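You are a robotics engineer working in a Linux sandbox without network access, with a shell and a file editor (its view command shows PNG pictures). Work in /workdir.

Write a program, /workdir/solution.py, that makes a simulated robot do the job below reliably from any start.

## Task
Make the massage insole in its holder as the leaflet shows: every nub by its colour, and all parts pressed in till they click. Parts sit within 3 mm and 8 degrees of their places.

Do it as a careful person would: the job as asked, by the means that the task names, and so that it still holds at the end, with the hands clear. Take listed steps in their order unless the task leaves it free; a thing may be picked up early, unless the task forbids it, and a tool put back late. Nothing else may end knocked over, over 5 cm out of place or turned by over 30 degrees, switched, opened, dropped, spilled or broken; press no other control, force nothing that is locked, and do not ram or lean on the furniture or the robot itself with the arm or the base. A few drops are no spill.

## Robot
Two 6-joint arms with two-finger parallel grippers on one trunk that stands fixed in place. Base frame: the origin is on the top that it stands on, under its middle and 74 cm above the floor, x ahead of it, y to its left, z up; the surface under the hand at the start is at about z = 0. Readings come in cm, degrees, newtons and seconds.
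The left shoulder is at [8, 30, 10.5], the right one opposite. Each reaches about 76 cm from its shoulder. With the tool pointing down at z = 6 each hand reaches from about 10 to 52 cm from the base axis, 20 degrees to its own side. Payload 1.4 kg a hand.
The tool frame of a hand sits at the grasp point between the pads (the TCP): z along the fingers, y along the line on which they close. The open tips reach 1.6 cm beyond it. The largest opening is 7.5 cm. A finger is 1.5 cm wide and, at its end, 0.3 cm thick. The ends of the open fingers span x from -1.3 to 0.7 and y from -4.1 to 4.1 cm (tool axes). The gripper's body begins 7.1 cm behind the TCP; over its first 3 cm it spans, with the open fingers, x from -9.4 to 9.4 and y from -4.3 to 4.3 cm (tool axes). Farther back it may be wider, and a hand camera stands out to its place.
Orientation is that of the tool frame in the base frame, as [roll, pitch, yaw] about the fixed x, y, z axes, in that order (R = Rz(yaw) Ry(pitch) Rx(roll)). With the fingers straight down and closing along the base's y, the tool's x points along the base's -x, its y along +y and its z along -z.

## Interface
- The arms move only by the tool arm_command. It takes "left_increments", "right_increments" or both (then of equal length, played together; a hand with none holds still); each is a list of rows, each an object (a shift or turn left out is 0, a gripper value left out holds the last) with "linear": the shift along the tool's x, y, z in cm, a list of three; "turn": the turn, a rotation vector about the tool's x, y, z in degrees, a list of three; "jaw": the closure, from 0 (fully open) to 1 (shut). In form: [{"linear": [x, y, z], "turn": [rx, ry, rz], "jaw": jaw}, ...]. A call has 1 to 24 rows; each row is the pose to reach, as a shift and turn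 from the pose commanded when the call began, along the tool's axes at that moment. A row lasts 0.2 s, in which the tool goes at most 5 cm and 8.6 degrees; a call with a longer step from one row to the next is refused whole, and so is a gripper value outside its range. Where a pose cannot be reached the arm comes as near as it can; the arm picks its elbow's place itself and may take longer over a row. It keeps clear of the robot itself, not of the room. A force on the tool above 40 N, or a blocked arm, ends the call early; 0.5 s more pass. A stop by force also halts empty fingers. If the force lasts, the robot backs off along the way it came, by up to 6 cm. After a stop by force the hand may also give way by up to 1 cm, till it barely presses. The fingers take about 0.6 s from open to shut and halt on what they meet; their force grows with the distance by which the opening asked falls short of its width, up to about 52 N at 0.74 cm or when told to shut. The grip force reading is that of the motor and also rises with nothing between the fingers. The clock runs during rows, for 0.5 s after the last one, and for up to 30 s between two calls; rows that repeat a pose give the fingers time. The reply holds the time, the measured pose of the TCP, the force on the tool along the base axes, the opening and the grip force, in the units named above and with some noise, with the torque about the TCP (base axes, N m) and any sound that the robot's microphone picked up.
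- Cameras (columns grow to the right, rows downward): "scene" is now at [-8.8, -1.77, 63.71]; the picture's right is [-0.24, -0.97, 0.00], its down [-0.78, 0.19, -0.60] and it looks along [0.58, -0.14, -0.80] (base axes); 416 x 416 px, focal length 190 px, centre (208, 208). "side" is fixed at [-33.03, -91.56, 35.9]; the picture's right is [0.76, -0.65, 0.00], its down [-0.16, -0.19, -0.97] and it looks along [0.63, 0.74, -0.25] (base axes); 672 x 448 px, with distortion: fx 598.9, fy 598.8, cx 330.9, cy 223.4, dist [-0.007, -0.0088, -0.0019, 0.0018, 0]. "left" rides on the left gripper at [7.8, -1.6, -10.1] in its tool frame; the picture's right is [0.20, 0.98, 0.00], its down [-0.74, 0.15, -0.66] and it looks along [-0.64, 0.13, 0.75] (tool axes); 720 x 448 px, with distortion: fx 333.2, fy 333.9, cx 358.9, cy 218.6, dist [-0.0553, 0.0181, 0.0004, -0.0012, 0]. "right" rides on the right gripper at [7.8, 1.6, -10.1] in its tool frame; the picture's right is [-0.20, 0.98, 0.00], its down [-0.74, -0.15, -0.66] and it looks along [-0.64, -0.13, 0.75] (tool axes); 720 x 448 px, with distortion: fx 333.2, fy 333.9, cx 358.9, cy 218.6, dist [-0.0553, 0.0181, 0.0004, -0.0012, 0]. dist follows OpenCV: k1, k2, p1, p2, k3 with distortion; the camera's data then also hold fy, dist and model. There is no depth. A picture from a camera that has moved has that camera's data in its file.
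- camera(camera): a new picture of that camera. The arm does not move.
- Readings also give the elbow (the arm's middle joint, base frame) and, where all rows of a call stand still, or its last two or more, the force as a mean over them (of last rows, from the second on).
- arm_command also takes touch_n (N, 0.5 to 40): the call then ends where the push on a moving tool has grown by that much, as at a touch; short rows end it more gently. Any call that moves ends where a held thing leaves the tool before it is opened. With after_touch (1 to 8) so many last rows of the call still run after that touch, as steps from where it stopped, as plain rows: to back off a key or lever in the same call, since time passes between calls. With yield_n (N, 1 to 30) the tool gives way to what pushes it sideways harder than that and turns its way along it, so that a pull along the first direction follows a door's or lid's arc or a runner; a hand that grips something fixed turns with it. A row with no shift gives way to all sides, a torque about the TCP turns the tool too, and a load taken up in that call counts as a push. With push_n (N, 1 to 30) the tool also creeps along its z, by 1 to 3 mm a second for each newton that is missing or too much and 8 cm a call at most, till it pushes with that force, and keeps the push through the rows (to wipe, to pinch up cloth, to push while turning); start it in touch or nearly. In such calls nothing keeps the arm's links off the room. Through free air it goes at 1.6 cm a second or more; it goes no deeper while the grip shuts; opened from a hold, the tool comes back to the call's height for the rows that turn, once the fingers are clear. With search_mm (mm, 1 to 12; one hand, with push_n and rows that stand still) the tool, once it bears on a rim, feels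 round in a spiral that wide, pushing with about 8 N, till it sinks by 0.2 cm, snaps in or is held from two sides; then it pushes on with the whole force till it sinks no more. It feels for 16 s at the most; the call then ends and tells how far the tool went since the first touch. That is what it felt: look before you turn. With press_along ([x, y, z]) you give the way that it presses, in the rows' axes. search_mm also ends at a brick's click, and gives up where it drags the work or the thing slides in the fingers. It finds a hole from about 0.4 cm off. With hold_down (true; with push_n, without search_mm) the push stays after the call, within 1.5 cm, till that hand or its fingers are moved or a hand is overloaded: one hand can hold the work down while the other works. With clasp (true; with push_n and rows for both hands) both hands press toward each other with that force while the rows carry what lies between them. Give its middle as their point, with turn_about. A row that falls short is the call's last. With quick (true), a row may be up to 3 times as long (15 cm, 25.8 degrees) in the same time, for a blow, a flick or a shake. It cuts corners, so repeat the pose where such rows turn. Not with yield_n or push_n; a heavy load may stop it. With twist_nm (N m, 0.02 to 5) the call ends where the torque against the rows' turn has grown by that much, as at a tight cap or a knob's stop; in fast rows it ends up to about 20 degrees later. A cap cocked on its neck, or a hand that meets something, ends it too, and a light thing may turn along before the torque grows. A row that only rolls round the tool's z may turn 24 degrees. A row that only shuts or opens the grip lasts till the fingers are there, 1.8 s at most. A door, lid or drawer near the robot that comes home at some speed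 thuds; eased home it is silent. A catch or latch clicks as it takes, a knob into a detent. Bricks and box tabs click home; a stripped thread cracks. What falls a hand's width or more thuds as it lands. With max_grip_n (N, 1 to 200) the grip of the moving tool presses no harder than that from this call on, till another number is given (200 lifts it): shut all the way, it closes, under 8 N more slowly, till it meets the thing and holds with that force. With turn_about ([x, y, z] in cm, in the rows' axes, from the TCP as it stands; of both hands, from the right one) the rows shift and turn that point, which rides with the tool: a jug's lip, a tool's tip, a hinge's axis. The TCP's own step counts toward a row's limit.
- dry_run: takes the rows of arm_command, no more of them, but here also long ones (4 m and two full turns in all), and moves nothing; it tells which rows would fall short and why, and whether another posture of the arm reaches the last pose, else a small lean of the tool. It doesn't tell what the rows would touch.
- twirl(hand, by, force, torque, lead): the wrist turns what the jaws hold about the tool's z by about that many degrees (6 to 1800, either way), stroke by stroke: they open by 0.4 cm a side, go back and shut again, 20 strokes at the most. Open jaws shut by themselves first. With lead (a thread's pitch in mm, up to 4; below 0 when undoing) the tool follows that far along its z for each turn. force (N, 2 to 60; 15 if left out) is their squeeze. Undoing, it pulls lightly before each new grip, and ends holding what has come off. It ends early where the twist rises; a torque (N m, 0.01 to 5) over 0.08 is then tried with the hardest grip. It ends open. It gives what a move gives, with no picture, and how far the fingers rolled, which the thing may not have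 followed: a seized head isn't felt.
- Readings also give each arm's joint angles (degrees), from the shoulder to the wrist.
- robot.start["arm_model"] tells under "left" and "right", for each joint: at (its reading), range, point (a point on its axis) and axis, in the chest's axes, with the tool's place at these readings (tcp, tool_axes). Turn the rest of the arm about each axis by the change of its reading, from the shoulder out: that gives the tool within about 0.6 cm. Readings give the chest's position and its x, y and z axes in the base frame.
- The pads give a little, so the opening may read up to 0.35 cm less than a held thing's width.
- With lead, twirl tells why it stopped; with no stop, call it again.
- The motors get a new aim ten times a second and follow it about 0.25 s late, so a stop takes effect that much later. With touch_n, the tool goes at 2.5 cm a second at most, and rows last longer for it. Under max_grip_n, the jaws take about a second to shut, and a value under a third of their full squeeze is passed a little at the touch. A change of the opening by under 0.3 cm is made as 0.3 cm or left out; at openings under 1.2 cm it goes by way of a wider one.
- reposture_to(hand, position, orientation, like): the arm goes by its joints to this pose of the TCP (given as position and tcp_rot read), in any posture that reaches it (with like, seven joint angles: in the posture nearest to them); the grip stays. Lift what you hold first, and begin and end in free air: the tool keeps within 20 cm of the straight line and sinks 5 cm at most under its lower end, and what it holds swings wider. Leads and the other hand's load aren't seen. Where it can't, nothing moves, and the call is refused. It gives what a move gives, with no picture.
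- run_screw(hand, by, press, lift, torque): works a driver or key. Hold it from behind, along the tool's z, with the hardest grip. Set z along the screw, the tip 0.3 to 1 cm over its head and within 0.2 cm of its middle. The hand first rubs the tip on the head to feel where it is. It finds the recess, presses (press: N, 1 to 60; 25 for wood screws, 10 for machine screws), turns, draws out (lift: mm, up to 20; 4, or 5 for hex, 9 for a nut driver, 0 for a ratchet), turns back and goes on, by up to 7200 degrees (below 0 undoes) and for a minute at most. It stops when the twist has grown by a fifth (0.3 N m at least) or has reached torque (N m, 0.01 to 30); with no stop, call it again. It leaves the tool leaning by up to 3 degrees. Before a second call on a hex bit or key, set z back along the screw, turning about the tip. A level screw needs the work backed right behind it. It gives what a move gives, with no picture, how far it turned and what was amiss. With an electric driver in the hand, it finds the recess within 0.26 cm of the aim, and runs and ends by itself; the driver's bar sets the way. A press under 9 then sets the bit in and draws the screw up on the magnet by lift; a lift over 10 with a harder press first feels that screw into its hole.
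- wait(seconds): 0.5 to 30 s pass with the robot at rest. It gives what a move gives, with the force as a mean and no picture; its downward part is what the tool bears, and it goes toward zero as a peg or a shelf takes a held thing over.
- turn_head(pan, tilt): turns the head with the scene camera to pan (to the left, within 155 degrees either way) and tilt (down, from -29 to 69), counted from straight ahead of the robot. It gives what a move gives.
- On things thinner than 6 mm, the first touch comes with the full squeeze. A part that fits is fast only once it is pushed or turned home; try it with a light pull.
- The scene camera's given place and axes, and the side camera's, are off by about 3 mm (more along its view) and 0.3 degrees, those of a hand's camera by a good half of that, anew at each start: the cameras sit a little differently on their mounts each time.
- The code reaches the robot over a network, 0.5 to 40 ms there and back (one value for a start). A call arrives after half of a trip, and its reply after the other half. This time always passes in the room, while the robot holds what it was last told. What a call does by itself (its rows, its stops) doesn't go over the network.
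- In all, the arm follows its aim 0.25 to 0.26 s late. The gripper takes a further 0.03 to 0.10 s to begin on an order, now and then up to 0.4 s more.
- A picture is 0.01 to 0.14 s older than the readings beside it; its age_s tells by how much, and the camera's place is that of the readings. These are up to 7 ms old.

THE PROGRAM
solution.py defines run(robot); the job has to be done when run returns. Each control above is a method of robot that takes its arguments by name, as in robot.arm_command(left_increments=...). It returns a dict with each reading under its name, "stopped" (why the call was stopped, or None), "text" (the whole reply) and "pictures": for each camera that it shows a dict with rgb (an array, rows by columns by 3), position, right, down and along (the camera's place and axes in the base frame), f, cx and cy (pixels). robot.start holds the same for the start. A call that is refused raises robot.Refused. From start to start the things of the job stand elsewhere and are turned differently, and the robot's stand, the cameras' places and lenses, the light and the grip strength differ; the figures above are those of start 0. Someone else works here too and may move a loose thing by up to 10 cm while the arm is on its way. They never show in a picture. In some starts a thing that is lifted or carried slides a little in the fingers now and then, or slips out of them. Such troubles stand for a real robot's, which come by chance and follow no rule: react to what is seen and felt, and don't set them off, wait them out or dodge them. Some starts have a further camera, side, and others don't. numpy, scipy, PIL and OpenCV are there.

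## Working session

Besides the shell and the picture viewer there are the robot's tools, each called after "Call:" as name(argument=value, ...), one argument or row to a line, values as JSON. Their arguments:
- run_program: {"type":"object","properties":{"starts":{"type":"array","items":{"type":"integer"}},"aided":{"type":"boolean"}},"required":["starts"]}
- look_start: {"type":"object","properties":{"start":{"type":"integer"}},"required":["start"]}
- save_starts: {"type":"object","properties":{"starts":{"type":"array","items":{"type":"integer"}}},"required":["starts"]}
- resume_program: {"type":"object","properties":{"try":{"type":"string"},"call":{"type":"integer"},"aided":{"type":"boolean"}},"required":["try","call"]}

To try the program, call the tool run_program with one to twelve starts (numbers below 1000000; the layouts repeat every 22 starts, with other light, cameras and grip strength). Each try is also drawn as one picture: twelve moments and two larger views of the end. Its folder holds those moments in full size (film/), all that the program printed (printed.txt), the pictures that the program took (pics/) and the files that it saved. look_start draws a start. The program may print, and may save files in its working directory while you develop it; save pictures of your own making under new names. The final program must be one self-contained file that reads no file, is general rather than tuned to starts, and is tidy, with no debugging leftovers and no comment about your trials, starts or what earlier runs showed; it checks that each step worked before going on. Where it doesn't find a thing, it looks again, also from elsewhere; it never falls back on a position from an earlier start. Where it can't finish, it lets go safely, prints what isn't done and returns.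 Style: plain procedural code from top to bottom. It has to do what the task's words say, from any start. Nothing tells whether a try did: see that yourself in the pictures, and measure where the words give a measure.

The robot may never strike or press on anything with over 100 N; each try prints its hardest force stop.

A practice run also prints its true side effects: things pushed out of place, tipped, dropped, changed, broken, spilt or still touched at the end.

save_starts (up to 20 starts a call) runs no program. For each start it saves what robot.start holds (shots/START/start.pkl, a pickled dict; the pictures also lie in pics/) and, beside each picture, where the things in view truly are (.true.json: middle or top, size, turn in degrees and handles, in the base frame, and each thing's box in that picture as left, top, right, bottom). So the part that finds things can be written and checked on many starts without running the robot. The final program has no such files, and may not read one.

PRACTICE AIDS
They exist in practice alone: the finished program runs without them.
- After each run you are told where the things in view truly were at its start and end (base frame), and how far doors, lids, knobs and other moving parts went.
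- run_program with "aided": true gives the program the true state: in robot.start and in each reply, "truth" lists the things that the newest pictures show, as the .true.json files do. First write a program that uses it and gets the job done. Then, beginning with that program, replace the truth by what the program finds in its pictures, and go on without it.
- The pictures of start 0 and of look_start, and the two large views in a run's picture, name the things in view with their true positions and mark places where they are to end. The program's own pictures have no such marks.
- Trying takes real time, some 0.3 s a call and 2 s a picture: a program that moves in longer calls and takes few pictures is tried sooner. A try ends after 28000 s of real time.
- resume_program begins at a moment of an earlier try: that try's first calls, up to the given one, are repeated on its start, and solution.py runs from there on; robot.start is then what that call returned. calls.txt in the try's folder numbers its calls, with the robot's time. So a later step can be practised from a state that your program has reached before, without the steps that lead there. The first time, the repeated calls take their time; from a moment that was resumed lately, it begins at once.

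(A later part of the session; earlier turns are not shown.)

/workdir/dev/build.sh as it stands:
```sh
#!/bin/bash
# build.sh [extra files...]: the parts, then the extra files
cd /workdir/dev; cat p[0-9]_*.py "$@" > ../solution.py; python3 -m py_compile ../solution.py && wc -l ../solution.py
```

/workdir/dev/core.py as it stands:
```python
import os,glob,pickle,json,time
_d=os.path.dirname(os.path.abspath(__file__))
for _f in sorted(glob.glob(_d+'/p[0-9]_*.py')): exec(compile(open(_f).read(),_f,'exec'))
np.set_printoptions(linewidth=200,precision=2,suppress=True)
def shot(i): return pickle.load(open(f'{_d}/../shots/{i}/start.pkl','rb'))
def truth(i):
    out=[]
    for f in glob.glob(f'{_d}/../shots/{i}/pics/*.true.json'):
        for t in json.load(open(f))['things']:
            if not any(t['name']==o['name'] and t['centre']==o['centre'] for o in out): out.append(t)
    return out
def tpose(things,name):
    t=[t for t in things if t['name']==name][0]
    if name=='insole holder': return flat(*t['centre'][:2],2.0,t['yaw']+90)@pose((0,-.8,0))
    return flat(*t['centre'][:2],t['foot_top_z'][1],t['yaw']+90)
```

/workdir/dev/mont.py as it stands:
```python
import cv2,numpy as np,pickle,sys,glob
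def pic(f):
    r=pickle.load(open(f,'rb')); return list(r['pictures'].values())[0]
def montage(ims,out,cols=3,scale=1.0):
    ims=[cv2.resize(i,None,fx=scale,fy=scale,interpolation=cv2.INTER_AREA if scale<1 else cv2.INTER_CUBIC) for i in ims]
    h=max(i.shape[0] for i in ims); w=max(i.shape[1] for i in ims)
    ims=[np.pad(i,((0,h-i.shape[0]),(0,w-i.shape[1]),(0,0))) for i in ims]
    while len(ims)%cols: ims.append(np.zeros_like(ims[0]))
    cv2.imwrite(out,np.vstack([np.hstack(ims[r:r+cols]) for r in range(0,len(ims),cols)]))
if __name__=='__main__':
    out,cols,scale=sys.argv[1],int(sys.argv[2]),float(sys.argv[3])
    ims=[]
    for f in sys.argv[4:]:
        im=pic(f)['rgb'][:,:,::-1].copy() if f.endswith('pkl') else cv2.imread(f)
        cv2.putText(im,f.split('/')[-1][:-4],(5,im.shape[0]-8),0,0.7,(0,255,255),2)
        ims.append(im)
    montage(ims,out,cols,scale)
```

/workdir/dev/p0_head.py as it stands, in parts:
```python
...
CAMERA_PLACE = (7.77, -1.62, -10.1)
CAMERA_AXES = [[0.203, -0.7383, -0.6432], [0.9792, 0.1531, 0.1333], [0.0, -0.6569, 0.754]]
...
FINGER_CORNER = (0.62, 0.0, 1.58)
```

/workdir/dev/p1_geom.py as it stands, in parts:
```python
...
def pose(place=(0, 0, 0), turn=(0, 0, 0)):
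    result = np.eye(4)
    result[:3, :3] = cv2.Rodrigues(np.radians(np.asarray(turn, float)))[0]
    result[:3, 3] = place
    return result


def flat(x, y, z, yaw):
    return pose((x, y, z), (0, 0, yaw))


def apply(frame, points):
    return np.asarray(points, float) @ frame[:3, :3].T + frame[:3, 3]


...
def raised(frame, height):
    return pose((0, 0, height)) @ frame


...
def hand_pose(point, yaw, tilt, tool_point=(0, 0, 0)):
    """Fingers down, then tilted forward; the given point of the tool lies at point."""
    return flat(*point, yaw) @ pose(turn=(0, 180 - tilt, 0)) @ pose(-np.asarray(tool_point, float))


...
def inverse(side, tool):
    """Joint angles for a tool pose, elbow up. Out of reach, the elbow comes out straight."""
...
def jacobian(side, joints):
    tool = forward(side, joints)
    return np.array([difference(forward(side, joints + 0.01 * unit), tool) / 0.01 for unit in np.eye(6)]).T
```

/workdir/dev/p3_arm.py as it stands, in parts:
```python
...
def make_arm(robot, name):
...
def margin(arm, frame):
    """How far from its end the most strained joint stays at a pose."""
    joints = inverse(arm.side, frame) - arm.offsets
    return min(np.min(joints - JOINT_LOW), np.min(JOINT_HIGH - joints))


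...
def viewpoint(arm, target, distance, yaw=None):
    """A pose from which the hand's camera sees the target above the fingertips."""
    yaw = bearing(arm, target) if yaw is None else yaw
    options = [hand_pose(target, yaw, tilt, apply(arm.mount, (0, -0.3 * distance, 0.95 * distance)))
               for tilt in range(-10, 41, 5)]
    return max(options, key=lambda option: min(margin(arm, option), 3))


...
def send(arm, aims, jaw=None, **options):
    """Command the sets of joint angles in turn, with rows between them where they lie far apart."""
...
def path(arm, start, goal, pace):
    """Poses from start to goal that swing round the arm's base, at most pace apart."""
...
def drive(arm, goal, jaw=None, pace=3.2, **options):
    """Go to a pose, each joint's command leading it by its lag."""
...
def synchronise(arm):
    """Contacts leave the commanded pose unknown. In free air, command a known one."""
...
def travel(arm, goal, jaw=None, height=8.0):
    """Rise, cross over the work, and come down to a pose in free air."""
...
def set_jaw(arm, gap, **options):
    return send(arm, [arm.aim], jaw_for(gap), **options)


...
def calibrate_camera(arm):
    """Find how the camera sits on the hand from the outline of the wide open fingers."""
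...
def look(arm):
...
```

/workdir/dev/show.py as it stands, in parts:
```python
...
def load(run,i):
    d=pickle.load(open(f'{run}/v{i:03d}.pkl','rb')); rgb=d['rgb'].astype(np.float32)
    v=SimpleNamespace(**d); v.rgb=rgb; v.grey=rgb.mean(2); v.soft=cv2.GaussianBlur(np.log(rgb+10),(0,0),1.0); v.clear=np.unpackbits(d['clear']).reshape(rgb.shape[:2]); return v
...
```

View /workdir/start0/pics/000_scene.png

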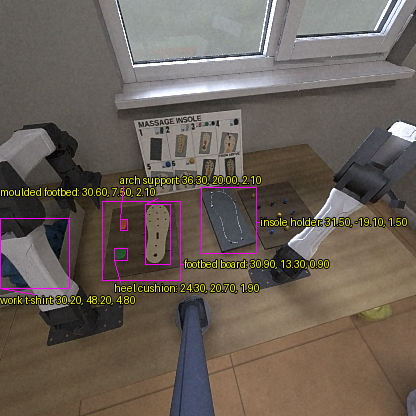

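```bash
cd /workdir; cat runs/010_start3/log.txt | cut -c1-330 | sed -n 141,260p | grep -v "learn\|  fit"
```

```text
  send t=95.9 right 1 None  at [34.38  4.39  5.3 ] slack [-0.02 -1.17  0.32 -0.65  0.29  0.04] F [-0.1, 0.2, -0.8] gap 1.08 60.5  
  send t=96.6 right 1 None  at [34.35  4.43  5.3 ] slack [-0.01 -1.06  0.36 -0.47 -0.29  0.05] F [-0.1, 0.5, -0.9] gap 1.08 59.8  
  send t=97.4 right 1 None  at [34.47  4.32  5.33] slack [ 0.01 -0.9   0.19  0.14  0.05  0.07] F [1.5, 1.5, -1.0] gap 1.08 60.3  
  send t=98.1 right 1 None  at [34.23  4.34  5.33] slack [ 0.05 -0.94  0.08  0.17 -0.1   0.1 ] F [1.5, 1.0, -0.4] gap 1.08 59.9  
  send t=99.0 right 1 None  at [34.5   4.41  5.51] slack [ 0.1  -0.81  0.17 -0.37  0.27  0.05] F [4.9, 7.1, 1.5] gap 1.08 59.6  
  send t=99.7 right 1 None  at [34.16  4.46  5.52] slack [-0.15 -0.76  0.1   0.27 -0.38 -0.34] F [5.1, 5.7, 0.2] gap 1.08 60.0  
  trim False [ 0.24 -0.04  0.09] [ 0.17 -0.17 -0.29]
LOOK 24 right
  send t=107.1 right 2 None {'push_n': 15, 'search_mm': 5, 'press_along': [0.10028312035607322, -0.0004029806899443174, 0.9949588601435804]} at [34.15  4.48  4.52] slack [ 0.07 -0.45  0.62 -0.48  0.09 -0.04] F [0.1, 1.4, 1.0] gap 1.08 60.0 stopped in row 2 (right hand): it sank and bears again, or is held from two sides; the com
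seat [-0.21  0.11  0.02]
LOOK 25 right
seat [-0.02  0.01  0.03]
  send t=108.2 right 1 0.71  at [34.14  4.45  4.51] slack [ 0.09 -0.47  0.65 -0.49  0.08 -0.12] F [-0.4, -0.9, 0.6] gap 2.2 0.0  
  send t=109.8 right 5 None  at [34.18  4.49  7.3 ] slack [ 0.08  0.19 -0.4   0.47  0.1  -0.02] F [-1.9, -1.9, -0.9] gap 2.2 0.1  
LOOK 26 right
NUB (7.86, 0.11) (6, 0)
tilt 12
  send t=112.6 right 10 None  at [ 35.34 -19.77   7.57] slack [-0.61 -0.97  0.23  0.08 -0.14 -0.26] F [2.8, 1.4, 0.7] gap 2.2 0.1  
  send t=114.1 right 1 0.65  at [ 35.3  -19.93   5.58] slack [-0.19  0.74  0.27 -0.25 -0.43 -0.59] F [0.1, 0.8, 3.0] gap 2.6 0.0  
LOOK 27 right
  send t=115.8 right 4 None  at [ 35.36 -19.91   3.55] slack [ 0.02  0.54  0.48 -0.53  0.12 -0.39] F [0.4, 0.6, 0.4] gap 2.6 0.1  
LOOK 28 right
  trim True [0.08 0.07 0.  ] [-0.15 -0.2  -0.02]
  send t=117.5 right 1 1.0 {'max_grip_n': 25} at [ 35.38 -19.86   3.49] slack [ 0.02  0.37  0.49 -0.56  0.14 -0.29] F [1.2, 1.1, 3.3] gap 1.12 24.0  
LOOK 29 right
held [0.07 0.07 1.74] wanted [0.26 0.   1.83]
  send t=119.3 right 5 None  at [ 35.32 -19.78   6.36] slack [-0.07 -0.67 -0.69  0.48  0.26 -0.18] F [0.5, -0.5, -3.0] gap 1.12 23.9  
LOOK 30 right
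  send t=120.1 right 1 None  at [ 35.28 -19.89   8.04] slack [ 0.1  -0.47 -0.5   0.18  0.28 -0.11] F [-1.2, -0.4, -1.8] gap 1.12 24.4  
  send t=122.8 right 10 None  at [40.27  4.81  8.48] slack [ 0.27  0.42  1.01 -0.2  -0.09 -0.28] F [2.6, 1.3, 1.9] gap 1.12 24.6  
  send t=123.5 right 1 None  at [40.14  4.66  6.64] slack [ 0.15 -0.92  0.62 -0.48  0.29  0.18] F [7.4, 7.4, 1.8] gap 1.12 24.1  
LOOK 31 right
  send t=124.8 right 2 None  at [40.14  4.81  5.62] slack [-0.01 -0.82  0.5  -0.54 -0.19 -0.42] F [6.4, 6.9, 0.4] gap 1.12 24.3  
LOOK 32 right
  send t=125.7 right 1 None  at [39.97  4.52  5.55] slack [ 0.02 -0.54 -0.16  0.4  -0.21 -0.49] F [3.9, 4.5, 1.0] gap 1.12 23.8  
  send t=126.7 right 1 None  at [40.2   4.69  5.7 ] slack [ 0.11 -0.78  0.64 -0.99 -0.17  0.14] F [4.1, 3.1, 0.3] gap 1.12 24.2  
  send t=127.4 right 1 None  at [40.18  4.9   5.49] slack [-0.05 -0.44 -0.51  0.22 -0.26  0.19] F [-1.8, -3.0, -1.4] gap 1.12 24.3  
  send t=128.2 right 1 None  at [40.25  4.55  5.54] slack [ 0.07 -1.   -0.12  0.17  0.14  0.21] F [4.1, 3.3, -0.3] gap 1.12 24.3  
  send t=128.9 right 1 None  at [40.06  4.66  5.68] slack [ 0.03 -0.81 -0.14  0.03 -0.43 -0.35] F [2.0, 2.1, -0.2] gap 1.12 24.0  
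  send t=129.7 right 1 None  at [40.09  4.69  5.67] slack [-0.02 -1.02  0.21 -0.81 -0.47 -0.24] F [-3.0, -2.9, -1.2] gap 1.12 24.3  
  trim False [ 0.05  0.   -0.04] [ 0.27 -0.41 -0.54]
LOOK 33 right
  send t=131.5 right 6 None  at [40.19  4.63  4.61] slack [ 0.03 -1.12  2.33 -1.92  0.48  0.4 ] F [5.5, 5.5, 5.1] gap 1.12 23.9  
seat [ 0.06 -0.06  0.08]
LOOK 34 right
seat [-0.01  0.06  0.15]
  send t=133.8 right 8 None {'push_n': 20} at [40.22  4.66  4.31] slack [ 0.01 -0.45  0.62 -0.48  0.07  0.21] F [1.1, 1.6, 13.5] gap 1.12 23.1  heard: snap
seat [ 0.05  0.14 -0.16]
  send t=134.7 right 1 0.71  at [40.25  4.79  4.24] slack [-0.04  0.39 -1.1   1.21  0.14  0.16] F [-2.6, -2.5, 10.0] gap 2.2 0.1  
  send t=136.3 right 5 None  at [40.37  4.82  4.46] slack [ 0.01 -0.61 -4.63  4.45  0.08  0.2 ] F [-6.7, -7.2, 0.7] gap 2.2 0.1  
LOOK 35 right
NUB (10.68, 1.77) (-6, -6)
tilt 18
  send t=137.4 right 2 None  at [40.66  5.15  4.51] slack [-0.03 -0.69 -6.09  6.03  0.02  0.16] F [-2.8, -3.0, 0.2] gap 2.2 0.0  
  send t=141.6 right 18 None  at [ 23.78 -24.81   4.96] slack [-1.35 -4.32 -4.02  7.95 -0.34 -0.8 ] F [1.4, 2.9, 1.7] gap 2.2 0.2  heard: pop
  send t=142.9 right 1 0.65  at [ 23.9  -24.73   3.32] slack [-1.31 -4.08 -3.96  7.31 -1.05 -1.47] F [-0.2, 0.8, 1.1] gap 2.6 0.0  
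LOOK 36 right
  send t=143.9 right 1 None  at [ 23.87 -24.68   2.65] slack [-1.52 -3.52 -0.94  3.9  -1.1  -1.5 ] F [-1.0, -0.7, 18.9] gap 2.6 0.0  
LOOK 37 right
  send t=145.0 right 1 None  at [ 23.91 -24.68   2.68] slack [-1.66 -4.   -1.07  3.87  0.92 -1.48] F [-1.7, 0.6, 18.2] gap 2.6 0.1  
  send t=145.7 right 1 None  at [ 23.92 -24.72   2.69] slack [-1.49 -4.06 -1.12  3.82  1.11 -1.37] F [-2.4, 0.5, 18.9] gap 2.6 0.0  
  send t=146.5 right 1 None  at [ 23.92 -24.73   2.7 ] slack [-1.44 -3.57 -1.51  4.07  0.95 -1.38] F [-2.1, 2.0, 16.1] gap 2.64 1.1  
  send t=147.2 right 1 None  at [ 23.92 -24.74   2.7 ] slack [-1.36 -3.98 -1.63  3.89  0.98 -1.34] F [-1.9, 1.6, 15.2] gap 2.64 0.9  
  send t=148.0 right 1 None  at [ 23.92 -24.7    2.71] slack [-1.51 -3.82 -1.86  3.98  0.83 -1.41] F [-0.9, 1.1, 15.4] gap 2.64 1.1  
  send t=148.7 right 1 None  at [ 23.92 -24.73   2.72] slack [-1.41 -4.04 -1.94  3.91  1.04 -1.28] F [-0.6, 0.7, 15.1] gap 2.64 0.6  
  trim False [-0.8  -0.45  0.98] [ 0.02  1.69 -0.18]
  send t=149.7 right 1 1.0 {'max_grip_n': 200} at [ 23.66 -25.12   2.7 ] slack [-1.34 -3.71 -2.17  3.33  0.23 -0.71] F [-3.8, 0.8, 13.3] gap 0.0 44.1  
LOOK 38 right
held [ 0.36 -0.4   0.8 ] wanted [0.35 0.   1.85]
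  send t=151.6 right 5 None  at [ 23.84 -25.03   2.81] slack [-0.84 -4.38 -4.96  7.42 -0.3  -0.36] F [-2.1, -0.4, 0.1] gap 0.0 43.5  
LOOK 39 right
  send t=152.6 right 2 None  at [ 24.19 -24.63   4.94] slack [-1.08 -3.63 -5.64  7.86 -0.4  -1.06] F [-0.5, -1.6, -2.1] gap 0.0 43.5  
  send t=156.8 right 18 None  at [43.51  7.41  4.58] slack [-0.13 -1.07 -6.6   6.89 -1.   -0.27] F [5.7, 5.5, 4.2] gap 0.0 43.5  
  send t=157.7 right 1 None  at [43.57  7.39  4.36] slack [-0.59  0.91 -4.53  5.31 -0.98  0.1 ] F [-8.5, -7.9, 3.8] gap 0.0 43.9  
LOOK 40 right
  send t=158.9 right 2 None  at [43.58  7.31  4.41] slack [-0.62 -0.14 -1.28  4.01 -0.86  0.1 ] F [3.7, 4.9, 10.2] gap 0.0 43.7  
LOOK 41 right
  send t=159.8 right 1 None  at [43.67  7.28  4.44] slack [-0.63 -0.18 -1.41  3.42  0.93  0.09] F [-2.9, -3.6, 7.7] gap 0.0 43.5  
  send t=160.5 right 1 None  at [43.69  7.28  4.46] slack [-0.59 -0.22 -1.39  3.42  1.07  0.13] F [-3.0, -1.7, 7.1] gap 0.0 43.6  
  send t=161.3 right 1 None  at [43.69  7.28  4.46] slack [-0.59 -0.22 -1.46  3.47  0.94  0.13] F [-3.2, -1.5, 7.3] gap 0.0 43.7  
  send t=162.0 right 1 None  at [43.7   7.28  4.46] slack [-0.59 -0.25 -1.4   3.44  0.94  0.14] F [-3.1, -1.5, 7.6] gap 0.0 43.9  
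  send t=162.8 right 1 None  at [43.69  7.29  4.46] slack [-0.59 -0.28 -1.4   3.46  0.89  0.03] F [-4.5, -2.6, 7.0] gap 0.0 44.1  
  send t=163.6 right 1 None  at [43.7   7.29  4.47] slack [-0.59 -0.32 -1.37  3.45  0.94  0.04] F [-4.8, -2.8, 5.9] gap 0.0 43.8  
  trim False [-0.61 -0.81  0.21] [-1.23  2.05 -0.06]
LOOK 42 right
  send t=165.6 right 7 None  at [43.66  7.29  4.37] slack [-0.34  0.51  0.39  1.61  0.04 -0.28] F [-3.8, -1.6, 12.0] gap 0.0 43.7  
seat [0.53 0.85 0.79]
LOOK 43 right
seat [0.46 0.82 0.87]
  send t=167.9 right 8 None {'push_n': 20} at [43.66  7.33  4.31] slack [-0.01  0.04  0.2  -0.25 -0.1  -0.01] F [-6.9, -6.0, 16.5] gap 0.0 43.5  
seat [0.46 0.85 0.74]
  send t=168.9 right 1 0.71  at [43.87  8.52  3.8 ] slack [-0.29 -1.36  1.34  1.48  1.41 -0.06] F [-4.6, -3.2, 18.0] gap 2.17 0.0  
```

```bash
cd /workdir; ls runs/010_start3 | head -30; sed -n 1,200p runs/010_start3/calls.txt | cut -c1-150 | sed -n 50,90p; cat runs/010_start3/printed.txt | head -30
```

```text
calls.txt
film
film.png
log.txt
pics
printed.txt
solution.py
v001.fits
v001.pkl
v002.fits
v002.pkl
v003.fits
v003.pkl
v004.fits
v004.pkl
v005.fits
v005.pkl
v006.pkl
v007.fits
v007.pkl
v008.fits
v008.pkl
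v009.fits
v009.pkl
v010.fits
v010.pkl
v011.fits
v011.pkl
v012.pkl
v013.fits
50 52.5 s camera
51 53.4 s arm_command
52 54.1 s arm_command
53 54.9 s arm_command
54 55.6 s arm_command
55 56.4 s arm_command
56 57.1 s arm_command
57 57.1 s camera
58 75.0 s arm_command
59 75.0 s camera
60 75.9 s arm_command
61 77.4 s arm_command
62 77.5 s camera
63 78.5 s arm_command
64 79.3 s reposture_to
65 81.4 s arm_command
66 82.7 s arm_command
67 82.7 s camera
68 84.3 s arm_command
69 84.4 s camera
70 85.4 s arm_command
71 86.2 s arm_command
72 86.9 s arm_command
73 87.9 s arm_command
74 87.9 s camera
75 89.7 s arm_command
76 89.7 s camera
77 90.5 s arm_command
78 92.7 s arm_command
79 93.4 s arm_command
80 93.4 s camera
81 95.0 s arm_command
82 95.0 s camera
83 95.9 s arm_command
84 96.6 s arm_command
85 97.4 s arm_command
86 98.1 s arm_command
87 99.0 s arm_command
88 99.7 s arm_command
89 99.8 s camera
90 107.1 s arm_command
```

```bash
cd /workdir; ls runs/003_start1 runs/003_start1/pics | head -60; cat dev/ex2.py | head -60; python3 - <<'E'
import json,glob
for f in glob.glob('/workdir/shots/1/pics/*scene.true.json'):
    for t in json.load(open(f))['things']: print({k:v for k,v in t.items() if k!='box'})
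E
```

```text
runs/003_start1:
calls.txt
film
film.png
foot1.pkl
foot2.pkl
foot3.pkl
hold1.pkl
hold2.pkl
leaf1.pkl
leaf2.pkl
leaf3.pkl
leaf4.pkl
nubs1.pkl
nubs2.pkl
nubs3.pkl
parts1.pkl
parts2.pkl
pics
printed.txt
solution.py

runs/003_start1/pics:
000_left.json
000_left.png
000_right.json
000_right.png
000_scene.json
000_scene.png
000_side.json
000_side.png
003_right.json
003_right.png
005_right.json
005_right.png
007_right.json
007_right.png
010_right.json
010_right.png
012_right.json
012_right.png
014_right.json
014_right.png
018_left.json
018_left.png
020_left.json
020_left.png
022_left.json
022_left.png
025_left.json
025_left.png
027_left.json
027_left.png
031_left.json
031_left.png
033_left.json
033_left.png
035_left.json
035_left.png

def run(robot):
    note(robot.start)
    T = {t['name']: t for t in robot.start['truth']}
    fb = np.array(T['moulded footbed']['centre']); ho = np.array(T['insole holder']['centre'])
    nub = np.mean([t['centre'] for t in robot.start['truth'] if 'nub' in t['name']], 0)
    n = [0]
    def view(hand, target, yaw, tilt, h, tag, lead=0.35, roll=0):
        R = tool(yaw, tilt, roll)
        cam = np.array([7.8, -1.6 if hand == 'left' else 1.6, -10.1])
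        ray = R @ np.array([-0.64 + 0.74 * lead, 0.1 if hand == 'left' else -0.1, 0.75 + 0.66 * lead])
        p = np.array(target) + ray * (h / ray[2]) - R @ cam
        p[2] = max(p[2], 6.5)
        go(robot, hand, p, R, jaw=0.85)
        snap(robot, hand, '%s_%s_%02d' % (tag, hand, n[0])); n[0] += 1
    A = ho[1] > 0
    go(robot, 'left', pose('left')[0] + [0, 0, 6], tool(0, 5))
    go(robot, 'right', pose('right')[0] + [0, 0, 6], tool(-50 * (not A), 5))
    for yaw, tilt, h in [(0, 0, 26), (0, 0, 20), (0, 15, 18), (40, 5, 22), (-40, 5, 22), (-80, 0, 22), (-80, 0, 17), (-80, 15, 15), (-30, 25, 12)]:
        view('left', fb, yaw, tilt, h, 'foot')
    if A:
        for yaw, tilt, h in [(0, 5, 25), (-30, 5, 22), (-80, 0, 22), (-80, 10, 17), (-40, 20, 13)]:
            view('left', ho, yaw, tilt, h, 'hold')
    go(robot, 'left', [30, 32, 20], tool(0, 5))
    for yaw, tilt, h in [(0, 0, 26), (0, 0, 20), (0, 15, 18), (40, 5, 22), (-40, 5, 22), (70, 0, 22), (60, 0, 17), (50, 25, 13), (0, 25, 12), (0, 30, 10), (-30, 20, 14)]:
        view('right', nub, yaw - (0 if A else 20), tilt, h, 'nub')
    go(robot, 'right', [32, -22, 18], tool(20, 5))
    for yaw, tilt, h in [(20, 15, 22), (50, 15, 20), (80, 10, 20), (60, 30, 12), (40, 30, 12)]:
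        view('right', ho, yaw - (0 if A else 30), tilt, h, 'hold')
    go(robot, 'right', [32, -22, 18], tool(20, 5))
    go(robot, 'right', [28, -5, 12], tool(0, 0), jaw=0.85)
    go(robot, 'left', [28, 12, 13], tool(-90, 35), jaw=0)
    snap(robot, 'left', 'finger1')
    go(robot, 'right', [28, -5, 12], tool(90, 0), jaw=0)
    snap(robot, 'left', 'finger2')
    go(robot, 'left', [30, 32, 20], tool(0, 5))
{'name': 'insole holder', 'centre': [32.0, 7.7, 1.5], 'size': [13.0, 28.4, 2.9], 'yaw': -94.0, 'tilt': 0, 'foot_top_z': [0.0, 2.9]}
{'name': 'moulded footbed', 'centre': [31.8, 26.6, 2.1], 'size': [9.2, 25.3, 0.8], 'yaw': -88.0, 'tilt': 0, 'foot_top_z': [1.7, 2.5]}
{'name': 'heel cushion', 'centre': [24.2, 39.2, 1.9], 'size': [4.0, 4.0, 1.6], 'yaw': -88.0, 'tilt': 0, 'foot_top_z': [1.1, 2.8]}
{'name': 'arch support', 'centre': [36.2, 39.6, 2.1], 'size': [2.6, 4.7, 1.9], 'yaw': -88.0, 'tilt': 0, 'foot_top_z': [1.1, 3.0]}
{'name': 'black massage nub', 'centre': [27.9, -15.5, 2.1], 'size': [1.2, 1.2, 1.9], 'yaw': -92.0, 'tilt': 0, 'foot_top_z': [1.1, 3.0]}
{'name': 'yellow massage nub', 'centre': [39.9, -16.0, 2.1], 'size': [1.2, 1.2, 1.9], 'yaw': -92.0, 'tilt': 0, 'foot_top_z': [1.1, 3.0]}
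{'name': 'blue massage nub', 'centre': [21.9, -15.3, 2.1], 'size': [1.2, 1.2, 1.9], 'yaw': -92.0, 'tilt': 0, 'foot_top_z': [1.1, 3.0]}
{'name': 'black massage nub', 'centre': [33.7, -21.7, 2.1], 'size': [1.2, 1.2, 1.9], 'yaw': -92.0, 'tilt': 0, 'foot_top_z': [1.1, 3.0]}
{'name': 'yellow massage nub', 'centre': [27.7, -21.5, 2.1], 'size': [1.2, 1.2, 1.9], 'yaw': -92.0, 'tilt': 0, 'foot_top_z': [1.1, 3.0]}
{'name': 'yellow massage nub', 'centre': [21.7, -21.3, 2.1], 'size': [1.2, 1.2, 1.9], 'yaw': -92.0, 'tilt': 0, 'foot_top_z': [1.1, 3.0]}
{'name': 'blue massage nub', 'centre': [33.5, -27.7, 2.1], 'size': [1.2, 1.2, 1.9], 'yaw': -92.0, 'tilt': 0, 'foot_top_z': [1.1, 3.0]}
{'name': 'blue massage nub', 'centre': [27.5, -27.5, 2.1], 'size': [1.2, 1.2, 1.9], 'yaw': -92.0, 'tilt': 0, 'foot_top_z': [1.1, 3.0]}
{'name': 'black massage nub', 'centre': [21.5, -27.3, 2.1], 'size': [1.2, 1.2, 1.9], 'yaw': -92.0, 'tilt': 0, 'foot_top_z': [1.1, 3.0]}
{'name': 'black massage nub', 'centre': [33.9, -15.7, 2.1], 'size': [1.2, 1.2, 1.9], 'yaw': -92.0, 'tilt': 0, 'foot_top_z': [1.1, 3.0]}
{'name': 'footbed board', 'centre': [31.5, 32.4, 0.9], 'size': [25.0, 29.0, 1.8], 'yaw': -88.0, 'tilt': 0, 'foot_top_z': [0.0, 1.8]}
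{'name': 'nub board', 'centre': [30.6, -23.1, 0.9], 'size': [25.0, 29.0, 1.8], 'yaw': -92.0, 'tilt': 0, 'foot_top_z': [0.0, 1.8]}
```

```bash
cd /workdir; python3 - <<'E'
import cv2,numpy as np,sys
sys.path.insert(0,'dev')
from mont import montage
ims=[cv2.imread(f'runs/003_start1/pics/{n}_left.png') for n in ('025','027','033','035')]
montage(ims,'tmp/a.png',2)
ims=[cv2.imread(f'runs/003_start1/pics/{n}_right.png') for n in ('003','005','007','010')]
montage(ims,'tmp/b.png',2)
E
```

```text
(no output)
```

View /workdir/tmp/a.png

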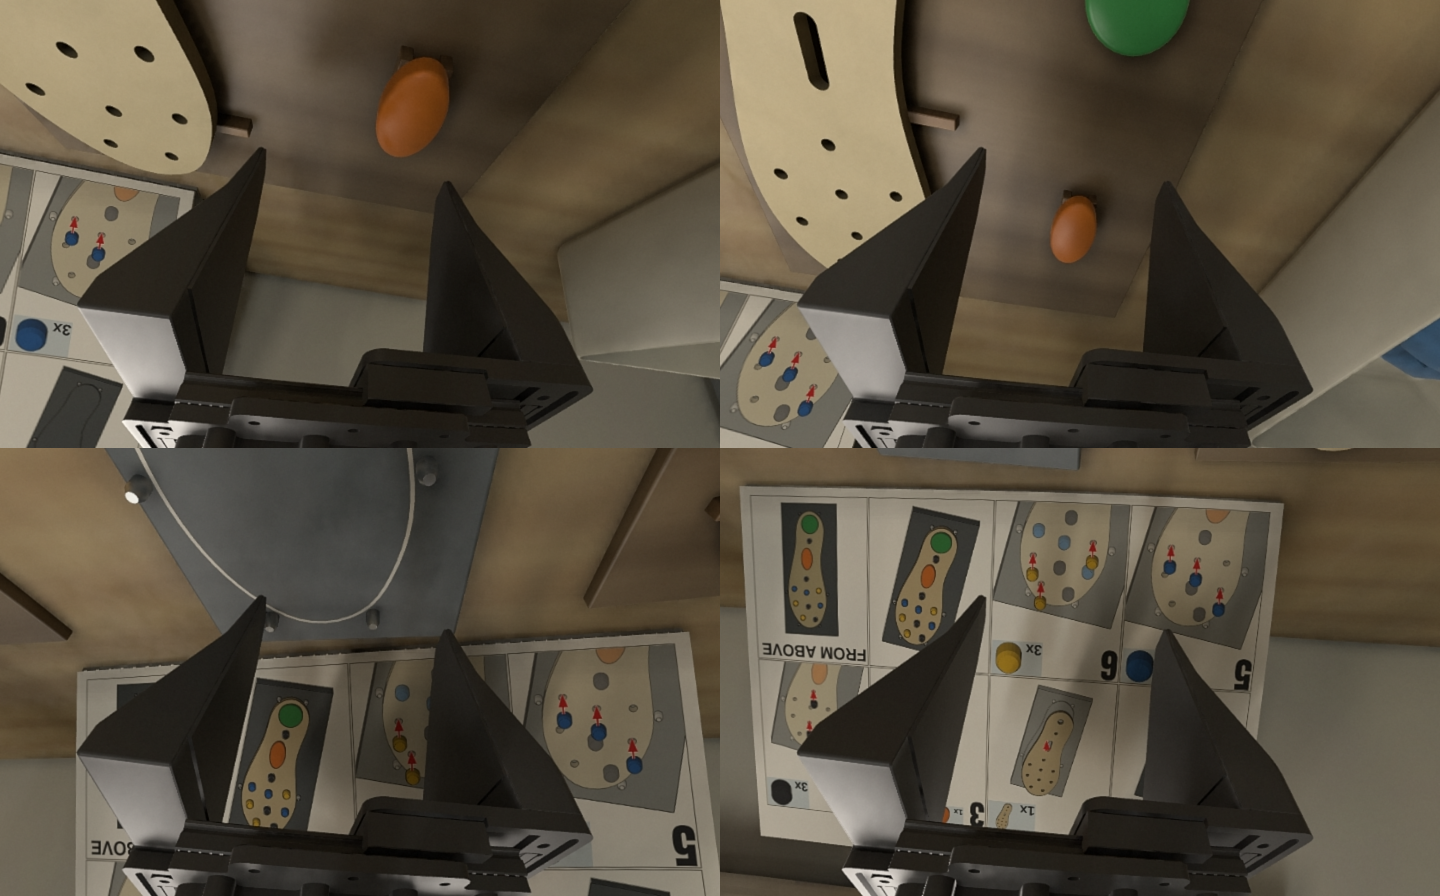

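```bash
cd /workdir/dev; cat > ex6.py <<'E'

def grip_pose(seat, yaw, tilt, clearance):
    return hand_pose(apply(flat(*seat, yaw), (0.01 * tilt - 0.52, 0, clearance)), yaw, tilt, FINGER_CORNER)

def run(robot):
    left, right = make_arm(robot, 'left'), make_arm(robot, 'right')
    T = {t['name']: t for t in robot.start['truth']}
    for arm in (left, right):
        synchronise(arm); calibrate_camera(arm)
    arm = left
    data = []
    for x, tilt in ((24, 0), (36, 4), (46, 18)):
        p = hand_pose((x, 31, 0), 0, tilt, FINGER_CORNER)
        travel(arm, raised(p, 2), 1.0)
        drive(arm, raised(p, -0.3), pace=0.5)
        base = arm.aim.copy()
        J = jacobian(arm.side, arm.joints)
        rng = np.random.default_rng(x)
        for k in range(14):
            d = np.r_[rng.normal(0, .25, 2), -[.5, 1, 1.5, 2, 1, 1.5, 2][k % 7] * (x / 46) ** 1.5, rng.normal(0, 1, 3)]
            r = send(arm, [base + np.linalg.solve(J, d)] * 4)
            data.append((arm.aim, arm.joints, r['left_contact_force'], r['left_moment'], r['stopped']))
            if r['stopped']: break
        send(arm, [base])
        drive(arm, raised(p, 4))
    _pickle.dump(data, open('press.pkl', 'wb'))
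    bed = make_thing = None
    travel(right, hand_pose((30, -8, 9), 75, 0), height=11)
    for name, gap in (('heel cushion', 6.5), ('arch support', 5)):
        t = T[name]; c = np.r_[t['centre'][:2], 1.8]; yaw = t['yaw'] + 90
        g = grip_pose(c, yaw, 2, .17)
        travel(arm, viewpoint(arm, c, 20), 0.0); look(arm)
        travel(arm, raised(g, 2.5)); look(arm)
        drive(arm, g, pace=1); look(arm)
        set_jaw(arm, 0, max_grip_n=20); send(arm, [arm.aim] * 3); look(arm)
        drive(arm, raised(g, 5)); look(arm)
        for yaw2 in (0, -70):
            q = hand_pose((30, 12, 13), yaw2, 0)
            drive(arm, q)
            drive(right, hand_pose((30, 12, 11.5), 50, 62, apply(right.mount, (0, -4, 14))))
            look(right)
        travel(right, hand_pose((30, -8, 9), 75, 0), height=11)
        travel(arm, raised(g, 2)); drive(arm, g, pace=.7); set_jaw(arm, 7.5); drive(arm, raised(g, 5))
E
python3 - <<'E'
import sys; sys.path.insert(0,'/workdir/dev')
from core import *
arm=SimpleNamespace(side=-1,offsets=np.zeros(6))
side=-1
mount = pose(np.multiply(CAMERA_PLACE, (1, side, 1)))
mount[:3, :3] = Rotation.from_matrix(np.multiply(CAMERA_AXES, [[side, 1, 1], [1, side, side], [side, 1, 1]])).as_matrix()
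for yaw,tilt in ((50,62),(60,70),(60,80),(70,90),(60,100)):
    g=hand_pose((30, 12, 11.5), yaw, tilt, apply(mount, (0, -4, 14)))
    print(g[:3,3], (g@mount)[:3,3], (g@mount)[:3,2], inverse(-1,g), margin(arm,g))
E
```

```text
[29.05 10.3  14.46] [19.73  1.71 12.35] [0.72 0.66 0.21] [ 63.96   3.15 117.12  -1.56 102.3    6.65] 52.87603899999253
[29.16  9.82 14.17] [21.68  0.11 10.32] [0.58 0.74 0.35] [ 59.73   0.12 127.98 -18.1   89.75  -0.09] 42.02238294383483
[28.95  9.45 13.73] [21.9   0.47  7.83] [0.54 0.67 0.5 ] [ 59.71   0.59 138.75 -39.34  89.72  -0.05] 31.250739766026072
[29.29  8.98 13.22] [24.31  0.04  5.45] [0.38 0.66 0.64] [ 53.07   7.35 145.52 -62.87  73.07   0.  ] 24.131746470545316
[28.65  8.93 12.66] [22.95  2.29  3.25] [0.43 0.48 0.76] [ 59.69  17.57 151.11 -88.68  89.7    0.05] -1.6825156919395852
```

```bash
cd /workdir/dev; sed -i 's/hand_pose((30, 12, 11.5), 50, 62, apply(right.mount, (0, -4, 14)))/hand_pose((30, 12, 11.5), 55, 52, apply(right.mount, (0, -5, 21)))/' ex6.py; ./build.sh tail.py ex6.py
```

```text
671 ../solution.py
```

Call:
run_program(
  starts=[0],
  aided=true,
)

```text
start 0: the program crashed; ended at 106 s after 86 calls; force stops 0; side effects: massage heel is still touched; picture: runs/011_start0/film.png
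truly, at the start (base frame, cm): insole holder middle [31.5, -19.1, 1.5], turned -87.0 degrees; moulded footbed middle [30.6, 7.5, 2.1], turned -93.0 degrees; heel cushion middle [24.3, 20.7, 1.9], turned -93.0 degrees; arch support middle [36.3, 20.0, 2.1], turned -93.0 degrees; black massage nub middle [26.2, -33.5, 2.1], turned -89.0 degrees; yellow massage nub middle [38.2, -33.4, 2.1], turned -89.0 degrees; blue massage nub middle [20.2, -33.6, 2.1], turned -89.0 degrees; black massage nub middle [32.3, -39.4, 2.1], turned -89.0 degrees; yellow massage nub middle [26.3, -39.5, 2.1], turned -89.0 degrees; yellow massage nub middle [20.3, -39.6, 2.1], turned -89.0 degrees; blue massage nub middle [32.3, -45.4, 2.1], turned -89.0 degrees; blue massage nub middle [26.3, -45.5, 2.1], turned -89.0 degrees; black massage nub middle [20.3, -45.6, 2.1], turned -89.0 degrees; black massage nub middle [32.2, -33.4, 2.1], turned -89.0 degrees; footbed board middle [30.9, 13.3, 0.9], turned -93.0 degrees; work t-shirt middle [30.2, 48.2, 4.8], its own corners (two of the hem, then the upper outer ends) [[31.1, 38.8, 0.8], [28.3, 49.2, 0.6], [43.1, 40.1, 1.6], [24.3, 41.3, 0.5]], the middle of its top edge [33.5, 59.2, 0.8], 12% lying open
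truly, at the end (base frame, cm): insole holder middle [31.5, -19.1, 1.5], turned -87.0 degrees; moulded footbed middle [30.6, 7.6, 2.1], turned -94.0 degrees; heel cushion middle [31.2, 12.7, 11.3], turned -158.0 degrees; arch support middle [36.3, 20.1, 2.1], turned -94.0 degrees; black massage nub middle [26.2, -33.5, 2.1], turned -89.0 degrees; yellow massage nub middle [38.2, -33.4, 2.1], turned -89.0 degrees; blue massage nub middle [20.2, -33.6, 2.1], turned -89.0 degrees; black massage nub middle [32.3, -39.4, 2.1], turned -89.0 degrees; yellow massage nub middle [26.3, -39.5, 2.1], turned -89.0 degrees; yellow massage nub middle [20.3, -39.6, 2.1], turned -89.0 degrees; blue massage nub middle [32.3, -45.4, 2.1], turned -89.0 degrees; blue massage nub middle [26.3, -45.5, 2.1], turned -89.0 degrees; black massage nub middle [20.3, -45.6, 2.1], turned -89.0 degrees; black massage nub middle [32.2, -33.4, 2.1], turned -89.0 degrees; footbed board middle [30.9, 13.4, 0.9], turned -94.0 degrees; massage insole leaflet middle [58.8, -12.3, 13.3], turned -91.0 degrees
Traceback (most recent call last):
  File "solution.py", line 670, in run
    travel(right, hand_pose((30, -8, 9), 75, 0), height=11)
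    ~~~~~~^^^^^^^^^^^^^^^^^^^^^^^^^^^^^^^^^^^^^^^^^^^^^^^^^
  File "solution.py", line 502, in travel
    synchronise(arm)
    ~~~~~~~~~~~^^^^^
  File "solution.py", line 488, in synchronise
    read(arm, arm.robot.reposture_to(hand=arm.name, position=aim[:3, 3].tolist(), orientation=orientation.tolist(),
              ~~~~~~~~~~~~~~~~~~~~~~^^^^^^^^^^^^^^^^^^^^^^^^^^^^^^^^^^^^^^^^^^^^^^^^^^^^^^^^^^^^^^^^^^^^^^^^^^^^^^^
Refused: it found no way there; nothing moved
```

```bash
cd /workdir; tail -22 runs/011_start0/log.txt | cut -c1-420; cd dev; python3 show.py 011 3 0.7 - 1 2 3 4 5 6 7; cat > k3.py <<'E'
from core import *
d=pickle.load(open('/workdir/runs/011_start0/press.pkl','rb'))
S=[];T=[]
for aim,q,F,M,st in d:
    J=jacobian(1,q)
    Jm=np.vstack([J[:3]/100*180/np.pi, J[3:]])
    tau=-Jm.T@np.r_[F,M]
    S.append(aim-q);T.append(tau)
S=np.array(S);T=np.array(T)
for j in range(6):
    A=np.c_[S[:,j],np.ones(len(S))]; c=np.linalg.lstsq(A,T[:,j],rcond=None)[0]
    print(j,'K %.3f b %.3f'%tuple(c),'resid %.3f'%np.std(T[:,j]-A@c),'range slack',S[:,j].min().round(2),S[:,j].max().round(2))
for i in range(0,len(d),3): print(S[i],T[i],d[i][2],d[i][3],d[i][4])
E
python3 k3.py
```

```text
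  send t=83.1 right 23 None  at [29.83 -7.85 10.75] slack [ 0.28 -0.64  0.34 -0.22  0.35  0.39] F [2.1, 0.4, -0.2] gap 7.5 0.0  
  send t=83.8 right 1 None  at [29.93 -8.01  9.07] slack [ 0.19 -0.34  0.69 -0.69  0.4   0.29] F [2.3, 1.4, 0.3] gap 7.5 0.1  
  send t=84.6 left 1 None  at [45.82 30.9   7.84] slack [ 0.12 -0.64 -0.67  0.22  0.35 -0.33] F [-1.4, 0.9, -2.2] gap 0.0 40.0  
  send t=87.2 left 10 0.0  at [25.47 19.91  9.64] slack [ 0.21 -0.6   0.4   0.25  0.51  0.07] F [4.0, -0.9, 0.1] gap 7.5 0.1  
LOOK 1 left
  send t=89.1 left 6 None  at [24.36 20.68  7.9 ] slack [-0.4  -0.74  0.62 -0.44  0.33  0.26] F [2.0, -0.8, 0.1] gap 7.5 0.0  
  send t=89.8 left 1 None  at [24.31 20.65  6.04] slack [-0.29  0.68  0.35 -0.25 -0.15 -0.19] F [0.8, 0.3, 2.8] gap 7.5 0.1  
LOOK 2 left
  send t=91.3 left 4 None  at [24.26 20.76  3.46] slack [-0.26  0.5   0.29 -0.33  0.39  0.29] F [0.0, -1.0, 1.1] gap 7.5 0.0  
LOOK 3 left
  send t=93.9 left 1 1.0 {'max_grip_n': 20} at [24.3  20.56  3.29] slack [-0.14  0.14  0.17  0.2   1.11  0.22] F [-2.7, -0.9, 0.4] gap 3.76 18.9  
  send t=95.0 left 3 None  at [24.29 20.57  3.3 ] slack [-0.12  0.18  0.16  0.18  1.11  0.23] F [-1.7, -1.1, 0.8] gap 3.76 18.7  
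LOOK 4 left
  send t=96.0 left 2 None  at [24.17 20.69  8.54] slack [ 0.21 -0.41 -0.79  0.27  0.69 -0.25] F [-0.1, 0.9, -2.7] gap 3.76 18.4  
LOOK 5 left
  send t=97.7 left 5 None  at [29.89 11.95 13.01] slack [ 0.12  0.73 -0.93  0.65 -0.42  0.22] F [-2.5, 2.1, -1.9] gap 3.76 18.5  
  send t=100.6 right 12 None  at [25.15  5.19 15.06] slack [ 0.63 -0.71  0.77 -1.48  0.53  0.46] F [1.2, 2.1, 2.3] gap 7.5 0.0  
LOOK 6 right
  send t=104.1 left 14 None  at [30.55 12.03 12.7 ] slack [ 0.93 -0.96  0.64  0.52 -0.53 -1.03] F [4.8, -0.6, -0.2] gap 3.76 19.1  
  send t=104.8 right 1 None  at [24.91  5.32 15.03] slack [ 0.24 -0.65  0.59 -1.25  0.5   0.29] F [-0.4, 2.0, 1.0] gap 7.5 0.1  
LOOK 7 right
  send t=106.3 right 11 None  at [27.12  0.85 14.5 ] slack [-0.28  0.45 -0.62  0.48 -0.45 -0.38] F [-5.5, -3.8, -0.3] gap 7.48 0.0  right hand out of reach, approached as far as the arm can: row 4 (row 4: the arm would meet the other arm; short by 0.7 cm and 2.0 degrees)
0 K 0.784 b -0.011 resid 0.152 range slack -0.59 0.39
1 K 0.953 b 0.895 resid 0.818 range slack 0.73 3.75
2 K 1.534 b -0.277 resid 0.378 range slack -0.15 2.65
3 K -0.062 b -0.506 resid 0.477 range slack -4.15 -0.48
4 K 0.001 b 0.030 resid 0.132 range slack -1.39 1.31
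5 K 0.122 b -0.003 resid 0.034 range slack -1.05 0.7
[-0.26  1.61  0.7  -1.98 -0.33 -0.62] [-0.17  1.27  0.88 -0.76  0.11 -0.06] [-1.9, -1.1, 8.3] [0.05, -0.07, 0.01] None
[ 0.36  1.41  2.2  -3.53 -0.03 -0.02] [ 0.13  2.09  2.16 -0.71 -0.07  0.02] [-0.6, 0.6, 13.0] [-0.07, 0.01, 0.01] None
[ 0.27  2.    1.63 -3.83  0.93  0.02] [ 0.14  1.99  1.97 -0.66 -0.08  0.01] [-0.8, 0.6, 12.1] [-0.07, -0.05, 0.02] None
[-0.21  1.87  1.34 -2.8  -1.39  0.25] [-0.16  1.97  1.54 -1.   -0.02  0.04] [-2.1, -0.6, 12.4] [0.1, -0.09, -0.07] None
[ 0.39  1.73  1.68 -2.1  -0.06  0.54] [ 0.28  1.96  2.22 -0.41 -0.34  0.12] [0.1, 1.7, 11.6] [-0.01, -0.03, -0.03] None
[ 0.13  1.32  1.72 -2.54  0.4  -0.3 ] [ 0.08  2.66  2.46  0.13 -0.02 -0.03] [2.0, 0.2, 9.2] [-0.02, 0.14, 0.04] None
[ 0.16  1.55  1.59 -1.94  0.19 -0.68] [ 0.25  2.33  1.56 -0.39 -0.09 -0.  ] [-0.5, 0.7, 8.6] [-0.05, 0.07, 0.03] None
[ 0.37  0.73  1.69 -2.1   0.79  0.15] [ 0.2   2.44  2.53  0.34 -0.07  0.02] [2.9, 0.7, 8.2] [-0.06, 0.16, 0.01] None
[ 0.24  2.18  2.09 -3.88 -0.13  0.2 ] [ 0.31  3.66  3.13 -0.07 -0.18  0.08] [1.9, 1.1, 13.0] [-0.07, 0.21, -0.01] None
[-0.11  2.66  1.48 -3.21 -0.41  0.59] [ 0.05  3.16  1.7  -0.86 -0.08  0.08] [-2.0, 0.3, 11.9] [0.0, 0.05, -0.06] None
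[-0.28  2.75  1.79 -3.28 -0.4   0.13] [-0.31  4.65  2.83 -0.13  0.11  0.02] [-1.8, -0.7, 13.2] [0.03, 0.21, -0.05] None
[ 0.16  2.91  1.22 -1.23  1.15  0.41] [ 0.12  3.36  1.22 -0.75  0.02  0.07] [-4.4, 0.4, 9.9] [-0.07, 0.02, -0.08] None
[ 0.09  2.57  0.83 -2.14  1.31  0.21] [ 0.16  2.7   0.72 -0.85 -0.04  0.06] [-4.5, 0.4, 8.2] [0.0, 0.03, -0.05] None
[ 0.13  2.64  0.62 -1.32  0.44  0.7 ] [ 0.13  2.4   0.37 -0.94 -0.03  0.09] [-5.1, 0.4, 7.4] [0.0, -0.03, -0.08] None
```

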